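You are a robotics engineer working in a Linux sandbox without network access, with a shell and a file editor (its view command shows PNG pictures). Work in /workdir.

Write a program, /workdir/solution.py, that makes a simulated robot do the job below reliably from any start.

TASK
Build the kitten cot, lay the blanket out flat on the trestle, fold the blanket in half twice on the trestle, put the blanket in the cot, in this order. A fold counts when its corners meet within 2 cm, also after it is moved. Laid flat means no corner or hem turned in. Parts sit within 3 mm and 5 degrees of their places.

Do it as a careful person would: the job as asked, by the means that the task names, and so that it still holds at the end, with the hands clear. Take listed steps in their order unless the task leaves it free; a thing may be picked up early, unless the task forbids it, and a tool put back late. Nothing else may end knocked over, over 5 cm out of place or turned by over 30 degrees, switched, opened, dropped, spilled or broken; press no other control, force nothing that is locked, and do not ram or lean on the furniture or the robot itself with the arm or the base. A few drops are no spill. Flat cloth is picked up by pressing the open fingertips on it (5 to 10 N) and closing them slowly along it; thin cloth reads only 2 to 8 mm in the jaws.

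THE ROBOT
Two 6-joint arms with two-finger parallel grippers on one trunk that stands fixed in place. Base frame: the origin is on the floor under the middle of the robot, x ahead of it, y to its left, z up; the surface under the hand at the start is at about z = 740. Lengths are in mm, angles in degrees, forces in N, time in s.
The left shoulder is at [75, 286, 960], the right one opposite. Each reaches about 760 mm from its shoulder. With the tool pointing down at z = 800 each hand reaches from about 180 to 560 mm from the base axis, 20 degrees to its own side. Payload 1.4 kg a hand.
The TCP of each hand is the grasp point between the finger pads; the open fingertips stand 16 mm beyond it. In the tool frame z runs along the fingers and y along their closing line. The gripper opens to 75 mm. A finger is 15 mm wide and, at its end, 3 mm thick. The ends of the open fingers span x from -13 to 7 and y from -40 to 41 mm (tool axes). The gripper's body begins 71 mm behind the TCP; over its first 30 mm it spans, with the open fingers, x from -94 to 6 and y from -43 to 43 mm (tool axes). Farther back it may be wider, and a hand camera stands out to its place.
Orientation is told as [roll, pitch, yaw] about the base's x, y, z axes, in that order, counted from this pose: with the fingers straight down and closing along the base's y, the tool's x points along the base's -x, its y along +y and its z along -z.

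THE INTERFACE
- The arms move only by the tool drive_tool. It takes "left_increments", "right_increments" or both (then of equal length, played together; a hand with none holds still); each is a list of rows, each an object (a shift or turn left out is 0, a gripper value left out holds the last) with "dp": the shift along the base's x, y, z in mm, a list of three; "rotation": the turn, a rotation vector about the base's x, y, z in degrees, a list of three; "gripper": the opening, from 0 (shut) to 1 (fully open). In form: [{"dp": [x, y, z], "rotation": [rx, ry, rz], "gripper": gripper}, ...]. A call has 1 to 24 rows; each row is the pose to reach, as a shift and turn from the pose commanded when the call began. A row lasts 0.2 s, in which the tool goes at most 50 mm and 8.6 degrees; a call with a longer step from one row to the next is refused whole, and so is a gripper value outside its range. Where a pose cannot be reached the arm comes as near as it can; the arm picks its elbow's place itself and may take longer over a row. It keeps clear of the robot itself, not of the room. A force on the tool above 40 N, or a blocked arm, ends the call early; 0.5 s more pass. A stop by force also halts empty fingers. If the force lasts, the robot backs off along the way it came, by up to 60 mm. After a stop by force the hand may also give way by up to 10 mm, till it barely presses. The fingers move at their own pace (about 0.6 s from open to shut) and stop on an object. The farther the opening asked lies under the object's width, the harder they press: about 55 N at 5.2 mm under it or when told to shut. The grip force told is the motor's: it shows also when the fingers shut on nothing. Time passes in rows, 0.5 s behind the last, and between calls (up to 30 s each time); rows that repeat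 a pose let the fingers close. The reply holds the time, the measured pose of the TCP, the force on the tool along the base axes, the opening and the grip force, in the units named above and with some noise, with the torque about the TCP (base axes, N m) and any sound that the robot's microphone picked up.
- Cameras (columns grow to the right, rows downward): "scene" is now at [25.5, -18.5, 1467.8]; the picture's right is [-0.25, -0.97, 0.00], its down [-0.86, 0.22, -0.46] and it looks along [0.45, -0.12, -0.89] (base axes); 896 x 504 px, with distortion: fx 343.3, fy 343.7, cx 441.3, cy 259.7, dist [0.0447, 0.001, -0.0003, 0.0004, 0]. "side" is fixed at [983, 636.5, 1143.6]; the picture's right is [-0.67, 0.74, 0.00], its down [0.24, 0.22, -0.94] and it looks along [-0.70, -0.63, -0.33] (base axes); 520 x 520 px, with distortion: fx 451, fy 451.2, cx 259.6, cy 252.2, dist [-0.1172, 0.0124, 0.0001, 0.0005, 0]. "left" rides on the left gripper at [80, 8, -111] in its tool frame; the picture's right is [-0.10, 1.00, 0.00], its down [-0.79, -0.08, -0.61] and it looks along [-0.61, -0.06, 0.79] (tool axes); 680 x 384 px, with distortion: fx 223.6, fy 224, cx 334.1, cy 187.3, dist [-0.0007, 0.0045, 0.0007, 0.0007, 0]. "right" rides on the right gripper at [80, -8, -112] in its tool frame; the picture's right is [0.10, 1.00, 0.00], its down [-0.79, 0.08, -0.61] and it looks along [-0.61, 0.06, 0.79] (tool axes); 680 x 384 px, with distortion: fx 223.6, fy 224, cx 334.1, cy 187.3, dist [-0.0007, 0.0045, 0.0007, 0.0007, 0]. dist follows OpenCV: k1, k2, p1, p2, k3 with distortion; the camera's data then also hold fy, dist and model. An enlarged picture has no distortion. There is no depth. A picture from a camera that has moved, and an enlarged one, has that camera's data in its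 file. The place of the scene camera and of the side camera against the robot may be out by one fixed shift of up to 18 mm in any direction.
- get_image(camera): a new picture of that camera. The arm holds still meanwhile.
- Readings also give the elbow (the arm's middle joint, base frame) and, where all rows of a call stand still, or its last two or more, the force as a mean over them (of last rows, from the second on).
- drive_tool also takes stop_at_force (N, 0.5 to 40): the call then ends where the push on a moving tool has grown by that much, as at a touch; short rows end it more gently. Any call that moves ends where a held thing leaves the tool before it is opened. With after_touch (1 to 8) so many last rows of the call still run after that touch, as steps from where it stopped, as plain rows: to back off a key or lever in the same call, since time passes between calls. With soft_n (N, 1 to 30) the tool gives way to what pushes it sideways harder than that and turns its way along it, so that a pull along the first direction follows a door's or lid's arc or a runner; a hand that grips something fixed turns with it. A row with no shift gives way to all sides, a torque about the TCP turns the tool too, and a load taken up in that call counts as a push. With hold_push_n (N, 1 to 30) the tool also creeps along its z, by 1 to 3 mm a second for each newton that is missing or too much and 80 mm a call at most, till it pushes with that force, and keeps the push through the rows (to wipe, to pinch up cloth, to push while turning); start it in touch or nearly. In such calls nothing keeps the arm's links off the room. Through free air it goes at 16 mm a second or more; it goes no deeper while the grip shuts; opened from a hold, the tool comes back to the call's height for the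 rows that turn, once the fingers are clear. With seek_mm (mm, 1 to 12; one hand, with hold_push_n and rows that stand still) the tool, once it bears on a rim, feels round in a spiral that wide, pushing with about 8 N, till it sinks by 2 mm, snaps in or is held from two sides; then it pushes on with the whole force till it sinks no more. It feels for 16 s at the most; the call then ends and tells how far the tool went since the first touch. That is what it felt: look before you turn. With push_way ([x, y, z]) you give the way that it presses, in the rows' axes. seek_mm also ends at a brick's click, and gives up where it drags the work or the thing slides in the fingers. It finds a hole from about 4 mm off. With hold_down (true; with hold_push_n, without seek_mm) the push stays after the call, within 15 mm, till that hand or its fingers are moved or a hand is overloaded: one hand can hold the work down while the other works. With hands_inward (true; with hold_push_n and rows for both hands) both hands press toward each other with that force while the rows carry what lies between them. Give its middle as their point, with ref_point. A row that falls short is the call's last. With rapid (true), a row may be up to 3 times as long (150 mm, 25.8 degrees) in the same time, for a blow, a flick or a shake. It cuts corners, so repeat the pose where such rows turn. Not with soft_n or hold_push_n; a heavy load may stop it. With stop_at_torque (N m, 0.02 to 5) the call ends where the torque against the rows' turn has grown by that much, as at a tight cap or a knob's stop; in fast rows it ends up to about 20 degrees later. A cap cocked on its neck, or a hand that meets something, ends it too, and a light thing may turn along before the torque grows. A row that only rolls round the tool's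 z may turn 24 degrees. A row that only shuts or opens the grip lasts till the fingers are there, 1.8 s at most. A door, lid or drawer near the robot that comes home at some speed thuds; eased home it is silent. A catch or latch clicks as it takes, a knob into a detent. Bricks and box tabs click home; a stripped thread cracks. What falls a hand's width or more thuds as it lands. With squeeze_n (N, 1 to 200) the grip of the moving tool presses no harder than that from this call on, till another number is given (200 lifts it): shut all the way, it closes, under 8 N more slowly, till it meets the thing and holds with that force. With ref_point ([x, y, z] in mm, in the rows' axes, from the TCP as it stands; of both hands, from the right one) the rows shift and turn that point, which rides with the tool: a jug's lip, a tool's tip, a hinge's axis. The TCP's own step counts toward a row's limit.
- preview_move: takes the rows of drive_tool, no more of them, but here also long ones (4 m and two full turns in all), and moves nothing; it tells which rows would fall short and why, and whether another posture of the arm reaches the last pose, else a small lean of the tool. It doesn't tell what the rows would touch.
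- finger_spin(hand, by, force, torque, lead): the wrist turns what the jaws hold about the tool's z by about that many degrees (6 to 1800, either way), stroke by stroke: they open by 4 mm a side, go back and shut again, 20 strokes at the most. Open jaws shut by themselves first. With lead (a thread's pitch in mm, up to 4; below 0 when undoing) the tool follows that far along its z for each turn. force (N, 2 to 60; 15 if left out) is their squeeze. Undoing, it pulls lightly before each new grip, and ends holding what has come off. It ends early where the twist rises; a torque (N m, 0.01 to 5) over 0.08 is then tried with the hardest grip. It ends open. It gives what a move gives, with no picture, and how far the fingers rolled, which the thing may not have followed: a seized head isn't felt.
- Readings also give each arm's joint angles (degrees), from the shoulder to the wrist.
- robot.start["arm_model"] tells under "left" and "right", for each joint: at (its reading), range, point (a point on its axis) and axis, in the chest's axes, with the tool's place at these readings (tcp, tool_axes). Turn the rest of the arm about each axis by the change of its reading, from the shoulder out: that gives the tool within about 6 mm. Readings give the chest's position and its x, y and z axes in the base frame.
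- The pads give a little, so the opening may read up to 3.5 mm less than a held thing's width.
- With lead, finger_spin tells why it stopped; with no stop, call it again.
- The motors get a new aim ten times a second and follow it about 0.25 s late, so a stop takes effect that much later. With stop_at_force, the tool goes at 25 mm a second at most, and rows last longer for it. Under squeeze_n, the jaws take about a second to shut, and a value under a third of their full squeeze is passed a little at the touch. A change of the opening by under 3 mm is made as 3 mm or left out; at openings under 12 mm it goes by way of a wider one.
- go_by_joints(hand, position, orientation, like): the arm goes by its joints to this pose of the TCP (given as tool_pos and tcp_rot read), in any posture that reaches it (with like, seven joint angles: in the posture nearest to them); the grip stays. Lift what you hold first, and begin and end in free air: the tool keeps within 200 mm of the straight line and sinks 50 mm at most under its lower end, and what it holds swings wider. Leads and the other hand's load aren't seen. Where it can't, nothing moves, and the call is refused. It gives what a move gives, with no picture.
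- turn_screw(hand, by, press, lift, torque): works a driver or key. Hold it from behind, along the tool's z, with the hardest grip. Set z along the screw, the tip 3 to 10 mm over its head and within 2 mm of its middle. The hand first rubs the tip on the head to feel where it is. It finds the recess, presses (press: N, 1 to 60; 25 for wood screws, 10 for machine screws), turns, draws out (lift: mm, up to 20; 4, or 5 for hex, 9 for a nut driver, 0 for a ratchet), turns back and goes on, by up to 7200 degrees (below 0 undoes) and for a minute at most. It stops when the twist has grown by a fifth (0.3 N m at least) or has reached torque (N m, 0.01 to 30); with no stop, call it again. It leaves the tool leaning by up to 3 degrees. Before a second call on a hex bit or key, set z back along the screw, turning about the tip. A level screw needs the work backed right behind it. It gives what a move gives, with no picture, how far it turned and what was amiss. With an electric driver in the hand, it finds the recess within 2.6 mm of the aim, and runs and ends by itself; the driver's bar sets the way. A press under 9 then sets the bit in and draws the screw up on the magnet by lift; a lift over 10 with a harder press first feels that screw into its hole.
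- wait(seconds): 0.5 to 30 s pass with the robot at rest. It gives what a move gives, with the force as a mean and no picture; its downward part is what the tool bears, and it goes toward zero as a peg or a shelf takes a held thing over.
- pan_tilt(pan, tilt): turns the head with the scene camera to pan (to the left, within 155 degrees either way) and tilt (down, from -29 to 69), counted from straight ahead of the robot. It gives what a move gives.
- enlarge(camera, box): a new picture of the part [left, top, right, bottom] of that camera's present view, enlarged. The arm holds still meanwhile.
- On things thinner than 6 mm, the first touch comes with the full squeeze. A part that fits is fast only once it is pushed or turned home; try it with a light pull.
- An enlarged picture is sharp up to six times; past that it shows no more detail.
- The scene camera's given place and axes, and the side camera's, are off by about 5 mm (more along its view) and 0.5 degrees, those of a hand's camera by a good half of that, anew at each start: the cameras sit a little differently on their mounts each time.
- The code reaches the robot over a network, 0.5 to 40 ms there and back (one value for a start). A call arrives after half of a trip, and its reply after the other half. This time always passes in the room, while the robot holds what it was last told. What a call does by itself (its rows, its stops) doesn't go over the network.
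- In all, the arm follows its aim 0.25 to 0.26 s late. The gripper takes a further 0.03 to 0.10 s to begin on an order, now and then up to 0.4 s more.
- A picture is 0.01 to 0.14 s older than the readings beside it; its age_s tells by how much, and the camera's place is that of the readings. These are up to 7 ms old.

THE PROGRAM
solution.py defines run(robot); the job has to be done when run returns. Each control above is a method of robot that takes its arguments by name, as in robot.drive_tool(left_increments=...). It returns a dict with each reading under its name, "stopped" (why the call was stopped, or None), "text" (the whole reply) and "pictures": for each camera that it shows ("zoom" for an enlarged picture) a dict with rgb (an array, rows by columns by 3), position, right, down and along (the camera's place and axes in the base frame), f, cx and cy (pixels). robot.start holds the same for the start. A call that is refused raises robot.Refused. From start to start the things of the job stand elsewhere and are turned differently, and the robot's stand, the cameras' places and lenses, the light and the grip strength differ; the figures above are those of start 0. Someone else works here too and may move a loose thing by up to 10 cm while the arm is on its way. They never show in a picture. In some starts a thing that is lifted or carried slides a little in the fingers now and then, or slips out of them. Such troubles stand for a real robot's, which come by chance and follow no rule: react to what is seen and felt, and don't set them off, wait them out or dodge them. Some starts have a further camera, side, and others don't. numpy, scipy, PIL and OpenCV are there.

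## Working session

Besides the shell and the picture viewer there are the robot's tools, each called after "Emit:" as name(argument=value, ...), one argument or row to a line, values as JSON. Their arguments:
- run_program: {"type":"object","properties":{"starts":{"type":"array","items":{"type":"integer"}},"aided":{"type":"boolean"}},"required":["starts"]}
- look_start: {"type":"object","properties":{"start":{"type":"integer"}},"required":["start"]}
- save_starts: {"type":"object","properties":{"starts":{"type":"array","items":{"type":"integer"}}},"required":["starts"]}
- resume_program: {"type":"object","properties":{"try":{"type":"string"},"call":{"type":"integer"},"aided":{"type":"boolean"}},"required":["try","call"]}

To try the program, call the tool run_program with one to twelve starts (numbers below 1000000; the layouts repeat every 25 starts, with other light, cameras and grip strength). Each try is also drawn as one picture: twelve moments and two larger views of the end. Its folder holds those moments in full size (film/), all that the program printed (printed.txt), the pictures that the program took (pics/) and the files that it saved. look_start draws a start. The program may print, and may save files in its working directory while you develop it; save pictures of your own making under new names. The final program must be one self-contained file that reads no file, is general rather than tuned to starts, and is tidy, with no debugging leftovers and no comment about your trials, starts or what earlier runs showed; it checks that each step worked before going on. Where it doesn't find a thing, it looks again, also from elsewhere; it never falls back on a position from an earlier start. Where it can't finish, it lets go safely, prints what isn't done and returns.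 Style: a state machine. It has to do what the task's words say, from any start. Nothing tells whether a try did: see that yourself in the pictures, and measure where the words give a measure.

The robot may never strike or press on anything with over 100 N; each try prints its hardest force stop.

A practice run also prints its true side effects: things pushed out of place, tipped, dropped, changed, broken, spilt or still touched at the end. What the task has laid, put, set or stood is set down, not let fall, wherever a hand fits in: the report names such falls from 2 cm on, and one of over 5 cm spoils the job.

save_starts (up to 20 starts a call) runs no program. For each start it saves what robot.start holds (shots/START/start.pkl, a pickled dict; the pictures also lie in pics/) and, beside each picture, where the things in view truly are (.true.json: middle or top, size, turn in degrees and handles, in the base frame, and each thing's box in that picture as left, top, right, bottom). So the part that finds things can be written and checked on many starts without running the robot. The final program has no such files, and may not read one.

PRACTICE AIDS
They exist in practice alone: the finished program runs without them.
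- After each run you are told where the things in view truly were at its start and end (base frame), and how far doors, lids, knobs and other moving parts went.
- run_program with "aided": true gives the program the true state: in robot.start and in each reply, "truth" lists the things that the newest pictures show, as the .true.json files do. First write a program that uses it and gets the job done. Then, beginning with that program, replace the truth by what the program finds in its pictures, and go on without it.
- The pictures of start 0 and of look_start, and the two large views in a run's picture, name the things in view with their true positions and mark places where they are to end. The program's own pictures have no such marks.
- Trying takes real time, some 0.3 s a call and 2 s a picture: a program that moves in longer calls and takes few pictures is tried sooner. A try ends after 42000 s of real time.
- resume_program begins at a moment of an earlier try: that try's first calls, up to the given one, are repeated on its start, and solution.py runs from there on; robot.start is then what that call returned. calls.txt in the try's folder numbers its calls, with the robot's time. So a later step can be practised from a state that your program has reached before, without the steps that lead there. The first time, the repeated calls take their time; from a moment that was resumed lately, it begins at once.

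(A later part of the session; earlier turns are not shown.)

```bash
cd /workdir; cat src/i_fold.py
```

```text
# ---------------------------------------------------------------- folding

Q = dict(lead={1: (-10, -11, 0), -1: (-3, -11, 0)}, lead2={1: (-6, -3, 0), -1: (-6, -6, 0)}, crease=0, tilt=10, inset=18, splay=45, nod=30, narrow=4, short=42, drag=10, low=18, wide=45, aside=5)


def rectangle(outline, way):
    """Where the four sides of an outline meet, counter-clockwise from the near right as seen along a heading."""
    points = outline.points[:, :2]
    box = cv2.boxPoints(cv2.minAreaRect(points.astype(np.float32))).astype(float)
    box = np.array([box[np.argmax(unit(box - box.mean(0)) @ toward(way + angle)[:2])] for angle in (-135, -45, 45, 135)])

    def side(start, end, across):
        run, inset = (points - start) @ unit(end - start), (points - start) @ unit(across - start)
        near = points[(inset < 50) & (run > 35) & (run < 120)]
        if len(near) < 10:
            raise Trouble("the blanket doesn't lie as a rectangle")
        x, y, *point = cv2.fitLine(near.astype(np.float32), cv2.DIST_HUBER, 0, 0.01, 0.01).ravel()
        return -y, x, np.dot((-y, x), point)

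    lines = np.array([(side(corner, before, after), side(corner, after, before))
                      for before, corner, after in zip(np.roll(box, 1, 0), box, np.roll(box, -1, 0))])
    return np.array([at_height(np.linalg.solve(pair[:, :2], pair[:, 2]), TABLE_Z) for pair in lines])


def misfit(outline, way, size):
    """By how many mm an outline's sides miss a size, and by how many it strays from sharp corners and fair sides."""
    if abs(outline.area / np.prod(size) - 1) < 0.2:
        with contextlib.suppress(Trouble):
            corners = rectangle(outline, way)
            sides = np.roll(corners, -1, 0) - corners
            dents = np.abs(np.cross(unit(sides), outline.points[:, None] - corners)[..., 2]).min(1)
            gaps = norm((outline.points[:, None] - corners)[..., :2]).min(0)
            trace("misfit", norm(sides), dents.max(), gaps)
            return np.abs(norm(sides) - np.tile(size, 2)).max(), max(dents.max() / 2, gaps.max())
    return np.inf, np.inf


class Fold:
    """The way of the hands that bring one edge of the lying blanket over onto the opposite one.

    corners run counter-clockwise from the right end of the edge that is lifted, as seen along the fold;
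    sides tells for each hand whether it takes the left end (1) or the right one (-1).
    On its way up, the edge draws the rest of the blanket after it by a drag.
    """

    def __init__(self, outline, corners, sides, layers, drag):
        self.outline, self.sides, self.layers, self.drag = outline, sides, layers, drag
        run = corners[[1, 2]].mean(0) - corners[[0, 3]].mean(0)
        self.way, self.length = heading(run), norm(run)
        self.starts = {hand: corners[(3 + 3 * side) // 2] for hand, side in sides.items()}
        self.ends = {hand: corners[(3 + side) // 2] for hand, side in sides.items()}
        self.flaps = dict.fromkeys(sides, 19 + 4 * layers)
        self.nips = {hand: corner_nip(self.starts[hand], self.way - 45 * side, 38 + 6 * layers, (P["step"] if side > 0 else Q["crease"]) * (layers > 1)).facing(self.way)
                     for hand, side in sides.items()}

    def point(self, hand, corners, run, up):
        return corners[hand] + turn(EZ, self.way) @ (run, -self.sides[hand] * Q["inset"], up)

    def station(self, hand, point, share, **options):
        """The fingers turn from the hanging cloth to the lying one as the share of it that lies grows."""
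        side = self.sides[hand]
        care = (np.array([0.4, 0.15, 0.25]) + 0.5 * (share == 1)) * (1.4 ** side if self.layers > 1 else 1)
        return Station(point, self.way + Q["splay"] * side * share, -Q["nod"] * share, care, sway=-25 * side * (1 - share), **options)

    def tug(self):
        return {hand: [Station(self.point(hand, self.starts, 6, 24), nip.closing, care=(0.6, 0.3, 0.6), margin=4, give=15)]
                for hand, nip in self.nips.items()}

    def lift(self):
        lying, stations = self.length / 2 + 25, {}
        line = self.length - self.drag - lying - 42
        for hand, flap in self.flaps.items():
            free = self.length - flap
            high = np.interp(lying, *trailing(free, np.linspace(0, free - 1, 50)))
            course = [(12 + line / 4, 0.4 * high), (0.6 * line, 0.75 * high), (line, high), (line + 10, free - lying + 35)]
            stations[hand] = [self.station(hand, self.point(hand, self.starts, *stop), 0, give=30) for stop in course]
            stations[hand][-1].shown = np.array(list(self.ends.values())) - self.drag * toward(self.way)
        return stations

    def descent(self, drag=0.0):
        stations = {}
        for hand, flap in self.flaps.items():
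            free = self.length / 2 - flap
            course = [(*trailing(free, share * free, 0.25), share) for share in (0, 0.15, 0.4, 0.65)] + [(free, 11, 1)]
            stations[hand] = [self.station(hand, self.point(hand, self.ends, run - drag - self.length / 2, up + 6 * self.layers), share,
                                           opening=20, margin=4, give=0) for run, up, share in course]
        return stations

    def course(self):
        return {hand: self.lift()[hand][2:] + row[2::2] for hand, row in self.descent(self.drag).items()}

    def slide(self, hand, outline, drag):
        """How the corner that a hand is to meet has slid."""
        offsets = self.ends[hand] - self.outline.points
        return outline.follow(self.outline, (norm(offsets) < 260) & (offsets @ toward(self.way) < 160), shift(-drag * toward(self.way)))

    def gauge(self, hand, outline, hold):
        """Measures the flap in a hand by how far the taut cloth reaches from it."""
        with contextlib.suppress(Unseen):
            end = apply(self.slide(hand, outline, 18), self.ends[hand])
            flap = (self.ends[hand] - self.starts[hand] - end + hold) @ toward(self.way)
            self.flaps[hand] += 0.4 * self.layers * (np.clip(flap, 12, 55) - self.flaps[hand])
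        trace("flap", hand, self.flaps[hand], flap=(self, hand, outline, hold))

    def aim(self, outline, leads):
        """Follows the corners that are to be met; a hidden one is taken to have slid like the other."""
        slides = {}
        for hand in HANDS:
            with contextlib.suppress(Unseen):
                slides[hand] = self.slide(hand, outline, self.drag)
                slides.setdefault(OTHER[hand], slides[hand])
        if not slides:
            raise Unseen("too little of the blanket's hem is in sight")
        self.way += np.mean([heading(slide[:3, 0]) for slide in slides.values()])
        self.ends = {hand: apply(slides[hand], self.ends[hand]) + turn(EZ, self.way) @ leads[side] for hand, side in self.sides.items()}


class Transfer:
    """The way of the hands that carry the folded blanket by the ends of its open long edge and lay it across the cot."""

    def __init__(self, outline, corners):
        way, self.sides = heading(corners[[0, 3]].mean(0) - corners[1:3].mean(0)), {"left": -1, "right": 1}
        rim = outline.picture.raised(outline.points, TABLE_Z + 14)
        low, high = np.percentile(rim @ turn(EZ, way), (5, 95), 0)
        self.start, self.length = frame(turn(EZ, way)) @ shift(low[0], (low[1] + high[1]) / 2, TABLE_Z), high[0] - low[0]
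        self.nips = {hand: Squeeze(rim, way - 45 * side, P["chord"] if side > 0 else 70).facing(way) for hand, side in self.sides.items()}
        self.holds = {hand: apply(inverse(self.start), nip.point + nip.slide) for hand, nip in self.nips.items()}
        self.hanging = self.length - Q["short"]

    def bed(self, cot):
        """Where in the cot the held edge is to lie."""
        return min((cot @ frame(turn(EZ, way)) @ shift(10 - self.length / 2, -Q["aside"], COT_FLOOR) for way in (-90, 90)), key=lambda bed: bed[0, 0])

    def strain(self, cot):
        """How far the hands must stretch, huddle up to the body or turn, to lay the blanket in a cot that stands so."""
        bed = self.bed(cot)
        points = apply(bed, [[(run, hold[1], 0) for run in (self.length, 30)] for hold in self.holds.values()])
        reach = norm((points - [[ARM_BASE[hand]] for hand in self.holds])[..., :2])
        return (((np.maximum(reach - 560, 0) / 50) ** 2 + (np.maximum(270 - points[..., 0], 0) / 25) ** 2).sum()
                + ((heading(-bed[:3, 0]) + 12) / 15) ** 2)

    def stations(self, place, course):
        """The right hand, which has the four corners, keeps its attitude best and comes down farthest."""
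        return {hand: [Station(apply(place, (run, self.holds[hand][1] - Q["narrow"] * side, max(up, 34 * (side < 0)))), heading(place[:3, 0]) + 45 * side, 0,
                               np.array([0.4, 0.2 + 0.4 * (side > 0) * (1 - share), 0.5 - 0.2 * share]) * 1.4 ** side, opening=40 - 20 * share, margin=2, give=30 * int(share), sway=Q["tilt"] * (side > 0) * (1 - share))
                       for run, up in course for share in [np.clip(up / 100 - 0.3, 0, 1)]] for hand, side in self.sides.items()}

    def peel(self):
        return self.stations(self.start, [(100, 110)])

    def lift(self, cot):
        rise = self.stations(self.start, [(0.6 * self.length, self.hanging - 20), (0.6 * self.length, self.hanging + 110)])
        over = self.stations(self.bed(cot), [(0.6 * self.length, self.hanging + 85), (self.length + Q["drag"], self.hanging + 55)])
        return {hand: rise[hand] + over[hand] for hand in HANDS}

    def descent(self, cot):
        course = [trailing(self.hanging, share * self.hanging) for share in (0.01, 0.2, 0.4, 0.6, 0.75)]
        return self.stations(self.bed(cot), [(self.length + Q["drag"] - run, up) for run, up in course] + [(Q["short"] - 8, Q["low"])])

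    def course(self, cot):
        """The stations that decide how to take hold; the right hand's camera is to be on the outside."""
        stations = {hand: self.lift(cot)[hand][1::2] + self.descent(cot)[hand][2::3] for hand in HANDS}
        stations["right"][-1].flips = (0,)
        return stations

    def vacated(self):
        """The patch of the trestle that comes into view as the four corners are peeled off it."""
        return apply(self.start, block(np.arange(18, 49, 3), self.holds["right"][1] + np.arange(-40, 6, 3), [4]))


class Folder:
    """Folds the flat blanket twice and lays it in the cot."""

    def __init__(self, cloth):
        self.cloth, self.rig, self.scene = cloth, cloth.rig, cloth.scene

    def fold(self, folds, leads):
        """Makes the easiest of some folds; leads tell how far the corners are to land from those that are seen."""
        cloth, rig = self.cloth, self.rig
        fold = min(folds, key=lambda fold: cloth.effort(fold.nips, fold.course())) if folds[1:] else folds[0]
        trace("fold", fold.sides, fold.ends)
        cloth.take(fold.nips, fold.course())
        cloth.carry(fold.tug(), pace=0.3)
        outline = cloth.look()
        for hand in HANDS:
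            fold.gauge(hand, outline, tip(rig.pose(hand)))
        cloth.carry(fold.lift(), pace=0.4)
        fold.aim(cloth.look(), leads)
        cloth.lower(cloth.plan(fold.descent(), cloth.flips)[0],
                    {hand: (1 - side * (fold.layers - 1)) / 2 for hand, side in fold.sides.items()})
        trace("stage", stage=(cloth, fold))
        cloth.let_go({hand: fold.way + 45 * side for hand, side in fold.sides.items()})

    def fold_once(self, outline, corners):
        """Folds the near half onto the far one, which it first draws within reach of both hands."""
        crease, back = (corners[[0, 3]] + corners[[1, 2]]) / 2, unit(corners[0] - corners[1])
        nearest = np.interp(corners[3, 1], (250, 300), (305, 255))
        drag = max(drag for drag in range(30, 221, 5) if drag == 30 or (self.scene.on_table(crease + drag * back, 45).all()
                                                                        and (crease + drag * back)[:, 0].min() > nearest))
        self.fold([Fold(outline, corners, {"left": 1, "right": -1}, 1, drag)], Q["lead"])

    def fold_twice(self, outline, corners):
        drag = np.clip(-40 - corners[1, 1], 30, LONG / 2 - 15)
        self.fold([Fold(outline, np.roll(corners, 1, 0), {"left": side, "right": -side}, 2, drag) for side in (1, -1)], Q["lead2"])

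    def tuck_in(self, outline, corners):
        """Lays the folded blanket in the cot; tells where in the cot its four corners are."""
        cloth, rig, cot, transfer = self.cloth, self.rig, self.scene.cot, Transfer(outline, corners)
        cloth.take(transfer.nips, transfer.course(cot))
        cloth.carry(transfer.peel(), pace=0.4)
        picture = rig.close_up(transfer.vacated(), 90, "right")
        left_behind = sample(colour_masks(picture)["cloth"].astype(np.float32), picture.pixels(transfer.vacated())).mean()
        trace("taken", left_behind, tuck=cloth, marked=(picture, transfer.vacated()))
        cloth.carry(transfer.lift(cot), pace=0.4)
        rig.stay(HANDS, bias=rig.sag(HANDS, 0.7), rows=4)
        trace("over", tuck=cloth)
        cloth.carry(transfer.descent(cot), pace=0.4)
        trace("laid", tuck=cloth)
        cloth.flips, way = {}, heading(transfer.bed(cot)[:3, 0])
        rig.stay(HANDS, dict.fromkeys(HANDS, (10, Q["wide"])), rows=6, more=True)
        rig.move({hand: shift(100 * EZ - 10 * toward(way - 45 * side)) @ rig.goal[hand] for hand, side in transfer.sides.items()}, pace=0.4)
        return apply(inverse(cot) @ transfer.bed(cot), transfer.holds["right"])
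```

```bash
cd /workdir; cat src/j_job.py; cat dev/sol_loop.py
```

```text
# ---------------------------------------------------------------- the job

class State(enum.Enum):
    """The steps of the job in their order, each with the number of times that it may be begun."""

    SURVEY = "find the things", 3
    FETCH_BOARD = "take the boards from the rack", 10
    PASS_BOARD = "pass the boards from hand to hand", 16
    INSERT_BOARD = "slide the boards into the cot's posts", 10
    CHECK_BOARD = "check that the boards are seated", 10
    MAKE_ROOM = "make room for the blanket", 14
    SPREAD = "lay the blanket out flat", 40
    FOLD_ONCE = "fold the blanket in half", 24
    FOLD_TWICE = "fold the blanket in half again", 20
    DRAW_COT_NEAR = "draw the cot up to the blanket", 16
    TUCK_IN = "put the blanket in the cot", 10
    CHECK_BED = "check that the blanket lies folded in the cot", 14
    TIDY_UP = "slide the cot and the rack back", 4
    INSPECT = "check how the blanket lies", 150
    WITHDRAW = "take the hands clear", 3
    DONE = "", 0

    def __init__(self, task, attempts):
        self.task, self.attempts = task, attempts


FOLDED = 205, 265
# How a step needs the blanket to lie: its size, and how far the sides and the corners may be from that.
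NEEDS = {State.FOLD_ONCE: ((392, 515), 14, 13), State.FOLD_TWICE: ((200, 525), 30, 30),
         State.DRAW_COT_NEAR: (FOLDED, 40, 35), State.TUCK_IN: (FOLDED, 40, 35)}


class Job:
    """The state machine: each state has a method that does its step, checks it and names the next state."""

    def __init__(self, robot):
        self.rig = Rig(robot)
        self.scene = Scene(self.rig)
        self.builder, self.cloth = Builder(self.rig, self.scene), Cloth(self.rig, self.scene)
        self.spreader, self.folder = Spreader(self.cloth), Folder(self.cloth)
        self.begun, self.setbacks = dict.fromkeys(State, 0), dict.fromkeys(State, 0)
        self.homes = self.outline = self.due = None
        self.roomy = False

    def run(self, state=State.SURVEY):
        while self.begun[state] < state.attempts:
            self.begun[state] += 1
            trace("STATE", state.name, job=(self, state))
            try:
                following = getattr(self, state.name.lower())()
                self.setbacks[state], state = 0, following
            except Exception as trouble:
                print("Could not %s: %s." % (state.task, trouble))
                trace("", why(trouble), quiet=True)
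                self.setbacks[state] += 1
                state = self.recover(state)
        if state is not State.DONE:
            self.give_up(state)

    def recover(self, state):
        """Gets the hands into a safe state after a setback, and names the state to go on from."""
        if state in (State.FETCH_BOARD, State.PASS_BOARD, State.INSERT_BOARD):
            self.builder.back_off()
            return State.PASS_BOARD if self.builder.holder else State.CHECK_BOARD if self.builder.placed else State.FETCH_BOARD
        if state in (State.MAKE_ROOM, State.DRAW_COT_NEAR, State.TIDY_UP):
            self.builder.back_off()
        if state in (State.SPREAD, State.FOLD_ONCE, State.FOLD_TWICE, State.TUCK_IN):
            self.cloth.put_down()
            return State.INSPECT
        return state

    def give_up(self, state):
            if self.builder.holder:
                self.builder.put_back(self.board())
            self.scene.rest(which=2)
        steps = list(State)
        print("Not done: %s." % "; ".join(step.task for step in steps[steps.index(state):-1]))

    def board(self):
        return next(name for name in BOARDS if name not in self.scene.seated)

    def survey(self):
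        self.scene.survey()
        self.homes = {name: getattr(self.scene, name) for name in ("cot", "rack", "leaflet")}
        return State.FETCH_BOARD

    def fetch_board(self):
        scene, name = self.scene, self.board()
        if self.setbacks[State.FETCH_BOARD]:
            scene.rest(which=2)
            scene.find_cot()
            self.rig.look()
            scene.seek_rack([other for other in BOARDS if other not in scene.seated])
        self.builder.bring_within_reach(name)
        self.builder.fetch(name)
        return State.PASS_BOARD

    def pass_board(self):
        if self.builder.can_insert(self.board()):
            return State.INSERT_BOARD
        self.builder.pass_on(self.board())
        return State.PASS_BOARD

    def insert_board(self):
        self.builder.insert(self.board())
        return State.CHECK_BOARD

    def check_board(self):
        self.builder.check_seat(self.board())
        return State.FETCH_BOARD if len(self.scene.seated) < len(BOARDS) else State.MAKE_ROOM

    def make_room(self):
        """Slides the rack, the leaflet and the cot aside as far as the flat blanket needs it."""
        scene, cloth = self.scene, self.cloth
        aside = shift(-100 * scene.table[:3, 1]) @ self.homes["cot"]
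        scene.find_cot()
        if scene.heap and scene.room(scene.heap[0][:3, 3], rack=None, leaflet=None) < 0:
            scene.heap = None
        cloth.choose_spot(cot=aside, rack=None, leaflet=nudge(self.homes["leaflet"], scene.table)[1])
        spot = Boxes([(cloth.spot, np.r_[HEM - 500 * EZ, HEM + 500 * EZ])])

        def crowded(cot):
            return max(min(45, spot.distance(apply(aside, COT_RIM)).min()) - spot.distance(apply(cot, COT_RIM)).min(), 0)

        if spot.distance(apply(scene.rack, RACK)).min() < 70 and self.setbacks[State.MAKE_ROOM] < 2:
            scene.find_empty_rack()
            places = np.concatenate([frame(turn(EZ, yaw) @ scene.rack[:3, :3], scene.places(15, 40)) for yaw in range(-30, 31, 15)])
            points = apply(places, RACK)
            costs = (np.maximum(120 - spot.distance(points).min(1), 0) + astray(places, scene.rack, RACK) / 4
                     + 1e3 * ~(scene.on_table(points, 10) & (scene.room(points, rack=None) > 40) & (points[..., 0] > 230)).all(1))
            self.builder.slide_rack(places[np.argsort(costs)[:200]])
        if spot.distance(apply(scene.leaflet, FOOT_LINE)).min() < 40 and astray(scene.leaflet, self.homes["leaflet"], FOOT_LINE) < 10:
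            self.builder.nudge_leaflet()
        for allowed in (8, 12, 20):
            if crowded(scene.cot) > allowed and self.setbacks[State.MAKE_ROOM] < 3:
                self.builder.drag_cot(lambda cot: crowded(cot) / 5 + astray(cot, self.homes["cot"]) / 60, 4000, 160)
        cloth.choose_spot()
        self.roomy, self.due = True, State.FOLD_ONCE
        return State.INSPECT

    def inspect(self):
        """Goes on to the step that is due if the blanket lies as that step needs it, or else lays it out anew."""
        self.outline, state = self.cloth.look(), self.due
        if state in NEEDS and self.setbacks[state] < 2:
            size, *allowed = NEEDS[state]
            if np.less(misfit(self.outline, self.cloth.way(), size), allowed).all():
                return state
        self.setbacks.update(dict.fromkeys(NEEDS, 0))
        return State.SPREAD if self.roomy else State.MAKE_ROOM

    def shape(self):
        return self.outline, rectangle(self.outline, self.cloth.way())

    def spread(self):
        self.due = State.FOLD_ONCE
        self.spreader.spread(self.outline, self.setbacks[State.SPREAD] % 3 == 2)
        return State.INSPECT

    def fold_once(self):
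        self.folder.fold_once(*self.shape())
        self.due = State.FOLD_TWICE
        return State.INSPECT

    def fold_twice(self):
        self.folder.fold_twice(*self.shape())
        self.due = State.DRAW_COT_NEAR
        return State.INSPECT

    def draw_cot_near(self):
        """Slides the cot to where both hands reach into it."""
        scene, transfer, self.roomy = self.scene, Transfer(*self.shape()), False
        scene.find_cot()
        places = np.concatenate([frame(turn(EZ, yaw) @ self.homes["cot"][:3, :3], scene.places(10, 150)) for yaw in range(-14, 8, 7)])
        places = places[np.abs(norm(places[:, :3, 3] - self.outline.points.mean(0)) - 330) < 60]
        places = places[self.builder.free_for_cot(places, 30)]
        self.builder.steer_cot(min(places, key=lambda cot: transfer.strain(cot) + astray(cot, scene.cot) / 100), 22)
        self.due = State.TUCK_IN
        return State.INSPECT

    def tuck_in(self):
        self.due = None
        self.builder.spared = self.folder.tuck_in(*self.shape())
        return State.CHECK_BED

    def check_bed(self):
        """Checks that the blanket lies within the rails and is about as large as it was on the trestle."""
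        outline = self.cloth.look(apply(self.scene.cot, COT_RIM))
        self.scene.find_cot()
        rim = apply(inverse(self.scene.cot), outline.picture.raised(outline.points, TABLE_Z + COT_FLOOR + 20))
        trace("bed", rim.min(0), rim.max(0), enclosed(rim) / np.prod(FOLDED))
        if (np.abs(rim[:, :2]) < (150, 175)).all() and 0.75 < enclosed(rim) / np.prod(FOLDED) < 1.1:
            return State.TIDY_UP
        return State.INSPECT

    def tidy_up(self):
        scene, homes = self.scene, self.homes
        scene.heap = None
        scene.find_cot()
        self.builder.steer_cot(homes["cot"], 25)
        for allowed in (20, 30):
            if astray(scene.rack, homes["rack"], RACK) > allowed:
                scene.find_empty_rack()
                self.builder.slide_rack([homes["rack"]])
        return State.WITHDRAW

    def withdraw(self):
        self.scene.rest(which=2)
        return State.DONE


def run(robot):
    Job(robot).run()
import sys; sys.path.insert(0,'/workdir/dev')
from lib import *
@guard
def run(robot):
    VERBOSE[0]=False; CAP[0]=680; VARY.update({'crease':[0,4],'low,wide':[(18,45),(32,70)]})
    Job.tidy_up=lambda j:State.INSPECT
    whole(robot,'MAKE_ROOM'); log('END')
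```

```bash
cd /workdir; cat src/h_cloth.py
```

```text
# ---------------------------------------------------------------- handling the blanket

LONG, SHORT = 520.0, 380.0
DIAGONAL = np.hypot(LONG, SHORT)
HEM = np.r_[block((-SHORT / 2, SHORT / 2), np.linspace(-LONG / 2, LONG / 2, 19), [0]),
            block(np.linspace(-SHORT / 2, SHORT / 2, 14), (-LONG / 2, -LONG / 3, LONG / 3, LONG / 2), [0])]
P = dict(chord=58, total=50, step=8, floor=10, press=8, wipe=0, tension=12)


def trailing(length, laid, friction=0.3):
    """How far beyond a cloth's free end, and how high, it is held so that a part of it lies taut."""
    pull, hanging = friction * laid + 1e-3, length - laid
    return laid + pull * np.arcsinh(hanging / pull), np.hypot(hanging, pull) - pull


class Nip:
    """Where the fingers are to meet on the cloth, and from how far before and beyond that point along a heading.

    The finger beyond stands higher by a step, on the layers that the finger before is to scoop off the trestle.
    """

    THINNEST = 0.8

    def __init__(self, point, closing, before, beyond=0.0, care=(1, 0.7, 4), step=0.0, level=TABLE_Z):
        self.point, self.closing, self.care, self.step = at_height(point, level), closing, care, step
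        self.opening, self.back, self.up = before + beyond, (before - beyond) / 2, 2 + 0.8 * step * before / (before + beyond)

    def facing(self, way):
        """Counts the closing line from that end which is nearer to a heading, so that the cloth isn't twisted."""
        if abs(wrap(self.closing - way)) > 90:
            self.closing, self.back, self.step = self.closing + 180, -self.back, -self.step
        return self

    def nod(self, opening):
        return np.degrees(np.arcsin(self.step / max(opening, abs(self.step) + P["floor"])))

    def stations(self):
        """Above the cloth, open on it, and shut."""
        first, last = self.nod(self.opening), self.nod(0)
        return [Station(self.point + 85 * EZ, self.closing, first, (0.4, 0.2, 0.4), FREE, self.opening, 6, self.back, drop=60),
                Station(self.point + self.up * EZ, self.closing, first, self.care, pinching(first), self.opening, 4, self.back, 0),
                Station(self.point + self.up * EZ, self.closing, last, self.care, pinching(last), 20, 2, self.back / 2, 0)]

    def shutting(self, start, end, share):
        """The hand's pose, between the open and the shut one, when the jaws have gone a share of their way."""
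        first, now, last = (self.nod(opening * self.opening) for opening in (1, 1 - share, 0))
        pose, follow = (blend(start, end, (now - first) / (last - first)), (1.1, 1.1, 0.5)) if self.step else (start, 0.5)
        return shift(tip(start) + (self.point - tip(start)) * follow * share - tip(pose)) @ pose


class Squeeze(Nip):
    """The fingertips stand on the trestle on either side of a corner, and gather all its layers as they follow it inward."""

    THINNEST = 7.2

    def __init__(self, rim, inward, widest):
        along, across, _ = (rim @ turn(EZ, inward)).T
        depth = max(depth for depth in range(16, 37, 2) if depth == 16 or np.ptp(across[along < along.min() + depth]) < widest)
        chord = across[along < along.min() + depth]
        super().__init__(turn(EZ, inward) @ (along.min() + depth, chord.min() + np.ptp(chord) / 2, 0), inward + 90, 37.5, 37.5, (2, 0.5, 12))
        self.slide = (P["total"] - depth) * toward(inward)

    def shutting(self, start, end, share):
        return shift(share * self.slide) @ start


def corner_nip(point, inward, depth=44, step=0):
    return Nip(point + depth * toward(inward), inward, depth + 14, step=step)


def approaches(nips, later):
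    return {hand: nip.stations() + (later[hand] if later else []) for hand, nip in nips.items()}


class Cloth:
    """Pinches, carries and lays the blanket."""

    def __init__(self, rig, scene):
        self.rig, self.scene = rig, scene
        self.flips, self.spot, self.run_up = {}, None, 0.0

    def at(self, away, left, up=0.0):
        return apply(self.spot, (away, left, up))

    def local(self, points):
        return apply(inverse(self.spot), points)

    def way(self, degrees=0.0):
        return heading(self.spot[:3, 0]) + degrees

    def choose_spot(self, **moved):
        """Picks the place for the flat blanket: clear of the edges and of the things, in sight and near."""
        scene, eye = self.scene, self.rig.view.eye
        spots = scene.table @ np.concatenate([frame(turn(EZ, yaw), block(np.arange(-190, -60, 6), np.arange(-130, 260, 10), [0]))
                                              for yaw in range(-12, 13, 3)])
        points = apply(spots, HEM)
        edges = (scene.table_size / 2 + 5 - np.abs(apply(inverse(scene.table), points)[..., :2])).min(-1)
        over_beam = eye + (points - eye) * (eye[2] - 899) / (eye[2] - TABLE_Z)
        room = np.minimum.reduce([edges, scene.room(points, **moved), BODY.distance(over_beam - 30 * EZ)]).min(1)
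        scores = np.interp(room, (-200, 28, 38), (-200, 28, 31)) - 0.15 * norm(spots[:, :2, 3] - (250, -20))
        self.spot = spots[np.argmax(scores)]
        self.run_up = max(far for far in range(0, 61, 5)
                          if not far or scene.room(apply(self.spot, HEM[HEM[:, 0] > 150] + far * EX), **moved).min() > 3)
        trace("spot", self.spot[:3, 3], self.way(), room[np.argmax(scores)], self.run_up)

    def look(self, region=None):
        if region is None:
            region = apply(self.spot, HEM * (1.1, 1.1, 1))
        self.scene.expect_blanket(region)
        self.scene.step_aside([hand for hand in HANDS if hand not in self.flips], region)
        outline = self.scene.find_blanket()
        trace("blanket", outline.area / LONG / SHORT, outline=outline)
        return outline

    def plan(self, stations, flips=None):
        cost, paths, flips = plan_paths(self.rig, stations, self.scene.boxes("table", "blanket"), flips,
                                        any(hand not in stations for hand in self.flips))
        if not np.isfinite(cost):
            raise Trouble("the blanket is out of reach")
        for hand in paths:
            if OTHER[hand] not in {**paths, **self.flips}:
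                self.scene.make_way(hand, paths[hand])
        return paths, flips

    def effort(self, nips, later=None):
        return plan_paths(self.rig, approaches(nips, later), self.scene.boxes("table", "blanket"), None,
                          any(hand not in nips for hand in self.flips))[0]

    def take(self, nips, later):
        if not self.pinch(nips, later):
            raise Trouble("the fingers got no good hold of the blanket")

    def pinch(self, nips, later=None):
        """Presses the open fingertips on the cloth, closes them slowly and lifts; later are stations to go on to."""
        rig = self.rig
        paths, flips = self.plan(approaches(nips, later))
        downs = {hand: path[1] for hand, path in paths.items()}
        rig.travel({hand: path[0] for hand, path in paths.items()}, self.scene.boxes(),
                   {hand: nip.opening for hand, nip in nips.items()}, more=True)
        rig.move({hand: shift(22 * EZ) @ pose for hand, pose in downs.items()})
        rig.move(downs, bias=rig.sag(nips), more=True)
        free = {hand: rig.bias[hand] for hand in nips}

        def pressing():
            return {hand: free[hand] + rig.lean(hand, -P["press"] * EZ) for hand in nips}

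        rig.stay(nips, bias=pressing(), rows=2)
        trace("pressed", [(tip(rig.pose(h)) - tip(rig.goal[h]), rig.goal[h][:3, 2]) for h in nips], peek=(self, nips))
        with contextlib.suppress(Stopped):
            for shares in itertools.pairwise(np.linspace(0, 1, 5)):
                rig.move({hand: nip.shutting(*paths[hand][1:3], shares[1]) for hand, nip in nips.items()},
                         {hand: nip.opening * np.subtract(1, shares) for hand, nip in nips.items()},
                         bias=pressing(), rows=2, more=shares[1] < 1)
                trace("closing", peek=(self, nips), quiet=not PEEK)
        with contextlib.suppress(Stopped):
            if any(rig.opening[hand] for hand in nips):
                rig.stay(nips, dict.fromkeys(nips, 0))
        with contextlib.suppress(Stopped):
            rig.move({hand: shift(45 * EZ) @ rig.goal[hand] for hand in nips}, bias=free, pace=0.5)
        trace("pinched", [(h[0], rig.gap(h), (tip(rig.pose(h)) - nips[h].point).astype(int)) for h in nips], grips=(rig, nips))
        self.flips.update({hand: flips[hand] for hand in nips if 0.8 < rig.gap(hand) < 35 and not rig.opening[hand]})
        return all(hand in self.flips and rig.gap(hand) > nip.THINNEST for hand, nip in nips.items())

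    def carry(self, stations, **options):
        self.rig.move(self.plan(stations, self.flips)[0], **options)
        if not options.get("more") and any(self.rig.gap(hand) < 0.8 for hand in stations):
            raise Trouble("the blanket slipped out")

    def line(self, course, **options):
        """Stations for both hands from rows of (away, span, up)."""
        return {hand: [Station(self.at(away, SIDE[hand] * span / 2, up), self.way(), **options)
                       for away, span, up in course] for hand in HANDS}

    def span(self):
        return norm(tip(self.rig.pose("left")) - tip(self.rig.pose("right")))

    def stretch(self):
        """Lifts the blanket and parts the hands until it is taut between them; gives their distance."""
        rig = self.rig
        self.carry(self.line([(60, max(self.span(), 350), 420)]), pace=0.6)
        while True:
            across = tip(rig.goal["left"]) - tip(rig.goal["right"])
            if norm(across) > min(self.span() + 22, DIAGONAL):
                trace("taut", norm(across), self.span())
                return self.span()
            rig.move({hand: shift(20 * SIDE[hand] * unit(across)) @ rig.goal[hand] for hand in HANDS})

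    def lay(self, hem, span, hanging):
        """Lands the hanging cloth's end so far away, and draws the hands back and down to the near side of its place."""
        near = 14 - SHORT / 2
        course = [(0, hanging + 25)] + [trailing(hanging, share * hanging, 0.12) for share in (0.05, 0.2, 0.4, 0.6, 0.75)]
        course = [(hem - back, up) for back, up in course if hem - back > near]
        course += [(max(hem - hanging - 60, near), 10)] * int(hem - near > hanging - 30)
        paths = self.plan({hand: [Station(self.at(away, side * span / 2, up), self.way(-30 * side * (up < 100)), 15 * (up < 100),
                                          (0.3, 0.3, 0.3), opening=20, margin=12 if up > 100 else 4)
                                  for away, up in course] for hand, side in SIDE.items()}, self.flips)[0]
        self.rig.move({hand: path[0] for hand, path in paths.items()}, pace=0.3)
        self.rig.stay(paths, bias=self.rig.sag(paths, 0.7), rows=4, more=True)
        self.rig.move({hand: path[1:] for hand, path in paths.items()}, pace=0.45)
        trace("laid", [tip(self.rig.pose(h)).astype(int) for h in HANDS], hem, [self.local(tip(p[0])).astype(int) for p in paths.values()])

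    def lower(self, paths, yielding):
        """Follows both hands' paths in stages; yielding tells by what share each gives way to the taut hem between them."""
        rig, eased = self.rig, np.zeros(3)
        for part in (slice(0, 1), slice(1, 3), slice(3, None), slice(-1, None)):
            across = tip(rig.goal["left"]) - tip(rig.goal["right"])
            eased += max(norm(across) - self.span() - 5, 0) * unit(across)
            rig.move({hand: shift(-SIDE[hand] * yielding[hand] * eased) @ path[part] for hand, path in paths.items()}, pace=0.35)
        trace("eased", eased)
        rig.settle(HANDS, 4, 1)

    def let_go(self, outward):
        """Opens hands and strokes the cloth out with them, each toward a heading."""
        rig, stations = self.rig, {}
        flips = {hand: self.flips[hand] for hand in outward}
        for hand, way in outward.items():
            closing, point = heading(rig.goal[hand][:3, 1]) + 180 * flips[hand], tip(rig.goal[hand])
            stations[hand] = [Station(point + out * toward(way) + up * EZ, closing, care=(0.4, 0.15, 0.15), opening=30, margin=2)
                              for out, up in ((15 + P["wipe"], 0), (15 + P["wipe"], 45), (10, 110))]
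        paths = self.plan(stations, flips)[0]
        rig.stay(outward, dict.fromkeys(outward, 13), rows=2, more=True)
        rig.move({hand: shift(10 * toward(way)) @ rig.goal[hand] for hand, way in outward.items()},
                 dict.fromkeys(outward, (13, 30, 30)), rows=4, more=True)
        self.flips = {hand: flip for hand, flip in self.flips.items() if hand not in outward}
        rig.move(paths, pace=0.5)

    def put_down(self):
        """Lowers what the hands still hold of the blanket onto the trestle, and takes them off it."""
        rig = self.rig
        self.flips = {hand: flip for hand, flip in self.flips.items() if 0.8 < rig.gap(hand) < 20}
        with contextlib.suppress(Trouble):
            if self.flips:
                height = max(tip(rig.goal[hand])[2] for hand in self.flips) - TABLE_Z
                if height > 70:
                    stations = self.line([(20, 260, max(height, 150)), (-90, 260, 60)])
                    self.carry({hand: stations[hand] for hand in self.flips}, pace=0.5, more=True)
                rig.move({hand: shift(np.clip(17 - height, -28, 0) * EZ) @ rig.goal[hand] for hand in self.flips}, pace=0.3, more=True)
                self.let_go({hand: heading(tip(rig.goal[hand]) - self.scene.heap[0][:3, 3]) for hand in self.flips})
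        self.flips = {}
        for hand in HANDS:
            with contextlib.suppress(Trouble):
                rig.stay([hand], {hand: 40}, rows=3, more=True)
                rig.move({hand: shift(max(TABLE_Z + 90 - tip(rig.goal[hand])[2], 0) * EZ) @ rig.goal[hand]}, bias=unbiased([hand]))

    def nips(self, tips):
        return {hand: corner_nip(t.point, t.inward).facing(self.way()) for hand, t in tips.items()}

    def within_reach(self, choices):
        """The first of some choices of tips, by hand, that can be pinched; None if none can."""
        return next((tips for tips in choices if self.scene.room([t.point for t in tips.values()]).min() > 0
                     and self.effort(self.nips(tips)) < 25), None)

    def grab(self, tips, stirred=False):
        """Pinches up a tip of the outline with each hand named; where the cloth was stirred it looks for that tip anew."""
        for attempt in range(3):
            if attempt or stirred:
                seen = self.look().tips()
                tips = {hand: min(seen, key=lambda t: norm(t.point - old.point) - 40 * t.score)
                        for hand, old in tips.items() if hand not in self.flips}
            if self.pinch(self.nips(tips), None if self.flips else self.line([(100, LONG, 400)])):
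                return
        raise Trouble("the fingers got no hold of the blanket")


class Spreader:
    """Lays the blanket out flat."""

    def __init__(self, cloth):
        self.cloth, self.rig, self.scene = cloth, cloth.rig, cloth.scene
        self.rng = np.random.default_rng(0)

    def trail(self, hand, length):
        """Hangs the blanket from one hand and draws it aside, so that a corner that hangs so low lies in the open."""
        cloth, side = self.cloth, SIDE[hand]
        points = [at_height((tip(self.rig.goal[hand]) + cloth.at(-50, -150 * side)) / 2, TABLE_Z + 300)]
        points += [cloth.at(away, side * (aside * length - 145), up * length) for away, aside, up in
                   ((-80, 0, 0.83), (-80, 0, 1.06), (-70, 0.01, 1), (0, 0.41, 0.6), (30, 0.69, 0.59))]
        path = cloth.plan({hand: [Station(point, cloth.way(), care=(0.1, 0.15, 0.15)) for point in points]}, cloth.flips)[0][hand]
        self.rig.move({hand: path[:3]}, pace=0.6)
        self.rig.move({hand: path[3:]}, pace=0.4)

    def take_anywhere(self, outline):
        """Pinches the blanket wherever it can be had, also in the cot; gives the hand that holds it."""
        cloth, scene, rim = self.cloth, self.scene, outline.points[:, :2].astype(np.float32)
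        points = [point for point in self.rng.uniform(outline.points.min(0), outline.points.max(0), (300, 3))
                  if cv2.pointPolygonTest(rim, point[:2], True) > 22]
        points = np.array(points)[np.argsort(-np.minimum(scene.room(points), 45), kind="stable")]
        in_cot = outline.picture.raised(points, TABLE_Z + COT_FLOOR + 3)
        points = np.r_[points[scene.room(points) > 30][:12], in_cot[scene.room(in_cot) < -55][:12]]
        for point in points:
            hand = min(HANDS, key=lambda hand: norm(point - ARM_BASE[hand]))
            nips = {hand: Nip(point, cloth.way(), 28, 28, care=(0.1, 0.7, 4), level=point[2] - 2)}
            if cloth.effort(nips) < 10 and cloth.pinch(nips):
                return hand
        raise Trouble("the fingers got no hold of the blanket")

    def take_by_the_tail(self, outline, anywhere):
        """Takes the blanket up with one hand, and its lowest corner with the other, which it names."""
        cloth = self.cloth
        tips = sorted(outline.tips(), key=lambda t: -norm(t.point - outline.points.mean(0)) - 200 * (t.score > 0.6)
                      - 3 * min(t.point[0] - 225, 0))
        first = not anywhere and cloth.within_reach({hand: t} for t in tips for hand in HANDS[::1 if cloth.local(t.point)[1] > 100 else -1])
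        if first:
            cloth.grab(first)
        hand = min(first) if first else self.take_anywhere(outline)
        for length in (630, 420)[::1 if first else -1]:
            self.trail(hand, length)
            with contextlib.suppress(Unseen):
                tips = sorted(cloth.look().tips(), key=lambda t: -t.point @ toward(cloth.way(-100 * SIDE[hand])) - 80 * t.score)
                tail = cloth.within_reach({OTHER[hand]: t} for t in tips[:3])
                if tail:
                    cloth.grab(tail)
                    return OTHER[hand]
        raise Trouble("no corner of the blanket is within reach")

    def long_edges(self, tips, score=0.15):
        """The pairs of tips, by hand, that look like the ends of a long edge, the best first."""
        pairs = [(a, b) for a, b in itertools.permutations(tips, 2) if min(a.score, b.score) >= score
                 and LONG - 70 < norm(a.point - b.point) < LONG + 25 and (a.point - b.point) @ self.cloth.spot[:3, 1] > 400]
        pairs.sort(key=lambda pair: max(LONG - 15 - norm(pair[0].point - pair[1].point), 0) / 20
                   - sum(t.score + self.cloth.local(t.point)[0] / 400 for t in pair))
        return [dict(zip(HANDS, pair)) for pair in pairs]

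    def trade(self, outline, tips, surer, doubt):
        """Gives up a hold for the free corner from which a long hem runs to the other hand; names the surer hand.

        doubt tells how much it counts against a trade that it gives up the hold that is more surely on a corner.
        """
        cloth, holds = self.cloth, {hand: tip(self.rig.pose(hand)) for hand in HANDS}
        high = holds[surer][2] > TABLE_Z + 60

        def merit(hand, corner):
            hold = holds[OTHER[hand]]
            return (4 * max(outline.hem(corner.point, hold), high) + 1.5 * min(corner.score / 0.4, 1)
                    - np.interp(norm(corner.point - hold), (380, 450, 520, 600), (1, 0, 0, 1)) * (1.2 if high else 4.5) - doubt * (hand == surer))

        choices = sorted(itertools.product(HANDS, tips), key=lambda choice: -merit(*choice))
        choice = cloth.within_reach({hand: corner} for hand, corner in choices[:4])
        if not choice:
            raise Trouble("no corner of the blanket is within reach")
        (hand, corner), = choice.items()
        trace("trade", hand, corner.point, corner.score, merit(hand, corner))
        cloth.let_go({hand: cloth.way(135 * SIDE[hand])})
        cloth.grab(choice, high)
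        return hand if corner.score > 0.25 else OTHER[hand]

    def lay_out(self, surer):
        """Lays the blanket down from both hands until they hold a long edge and it lies taut before them."""
        cloth = self.cloth
        for _ in range(7):
            span = cloth.stretch()
            hanging = np.interp(span, (400, 440, 520, 620), (500, 352, 391, 320))
            beyond = cloth.run_up + 5 if 440 < span < 520 else min(450 - cloth.spot[0, 3], cloth.run_up, 50)
            cloth.lay(SHORT / 2 + beyond, min(span + P["tension"], LONG + 20), hanging)
            outline, near = cloth.look(), cloth.local(tip(self.rig.goal["left"]))[0]
            if span > 440 and outline.area > 0.6 * LONG * SHORT:
                return cloth.let_go({hand: cloth.way(135 * SIDE[hand]) for hand in HANDS})
            surer = self.trade(outline, [t for t in outline.tips() if cloth.local(t.point)[0] > near + 150], surer, 0.1 if span > 590 else 1.5)
        raise Trouble("no long edge of the blanket was found")

    def spread(self, outline, afresh):
        """One round of laying the blanket out; afresh, it makes no use of how the blanket lies."""
        edge = not afresh and self.cloth.within_reach(self.long_edges(outline.tips(), 0.15 * (outline.area < 0.72 * LONG * SHORT))[:5])
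        if edge:
            self.cloth.grab(edge)
        self.lay_out("left" if edge else self.take_by_the_tail(outline, afresh))
```

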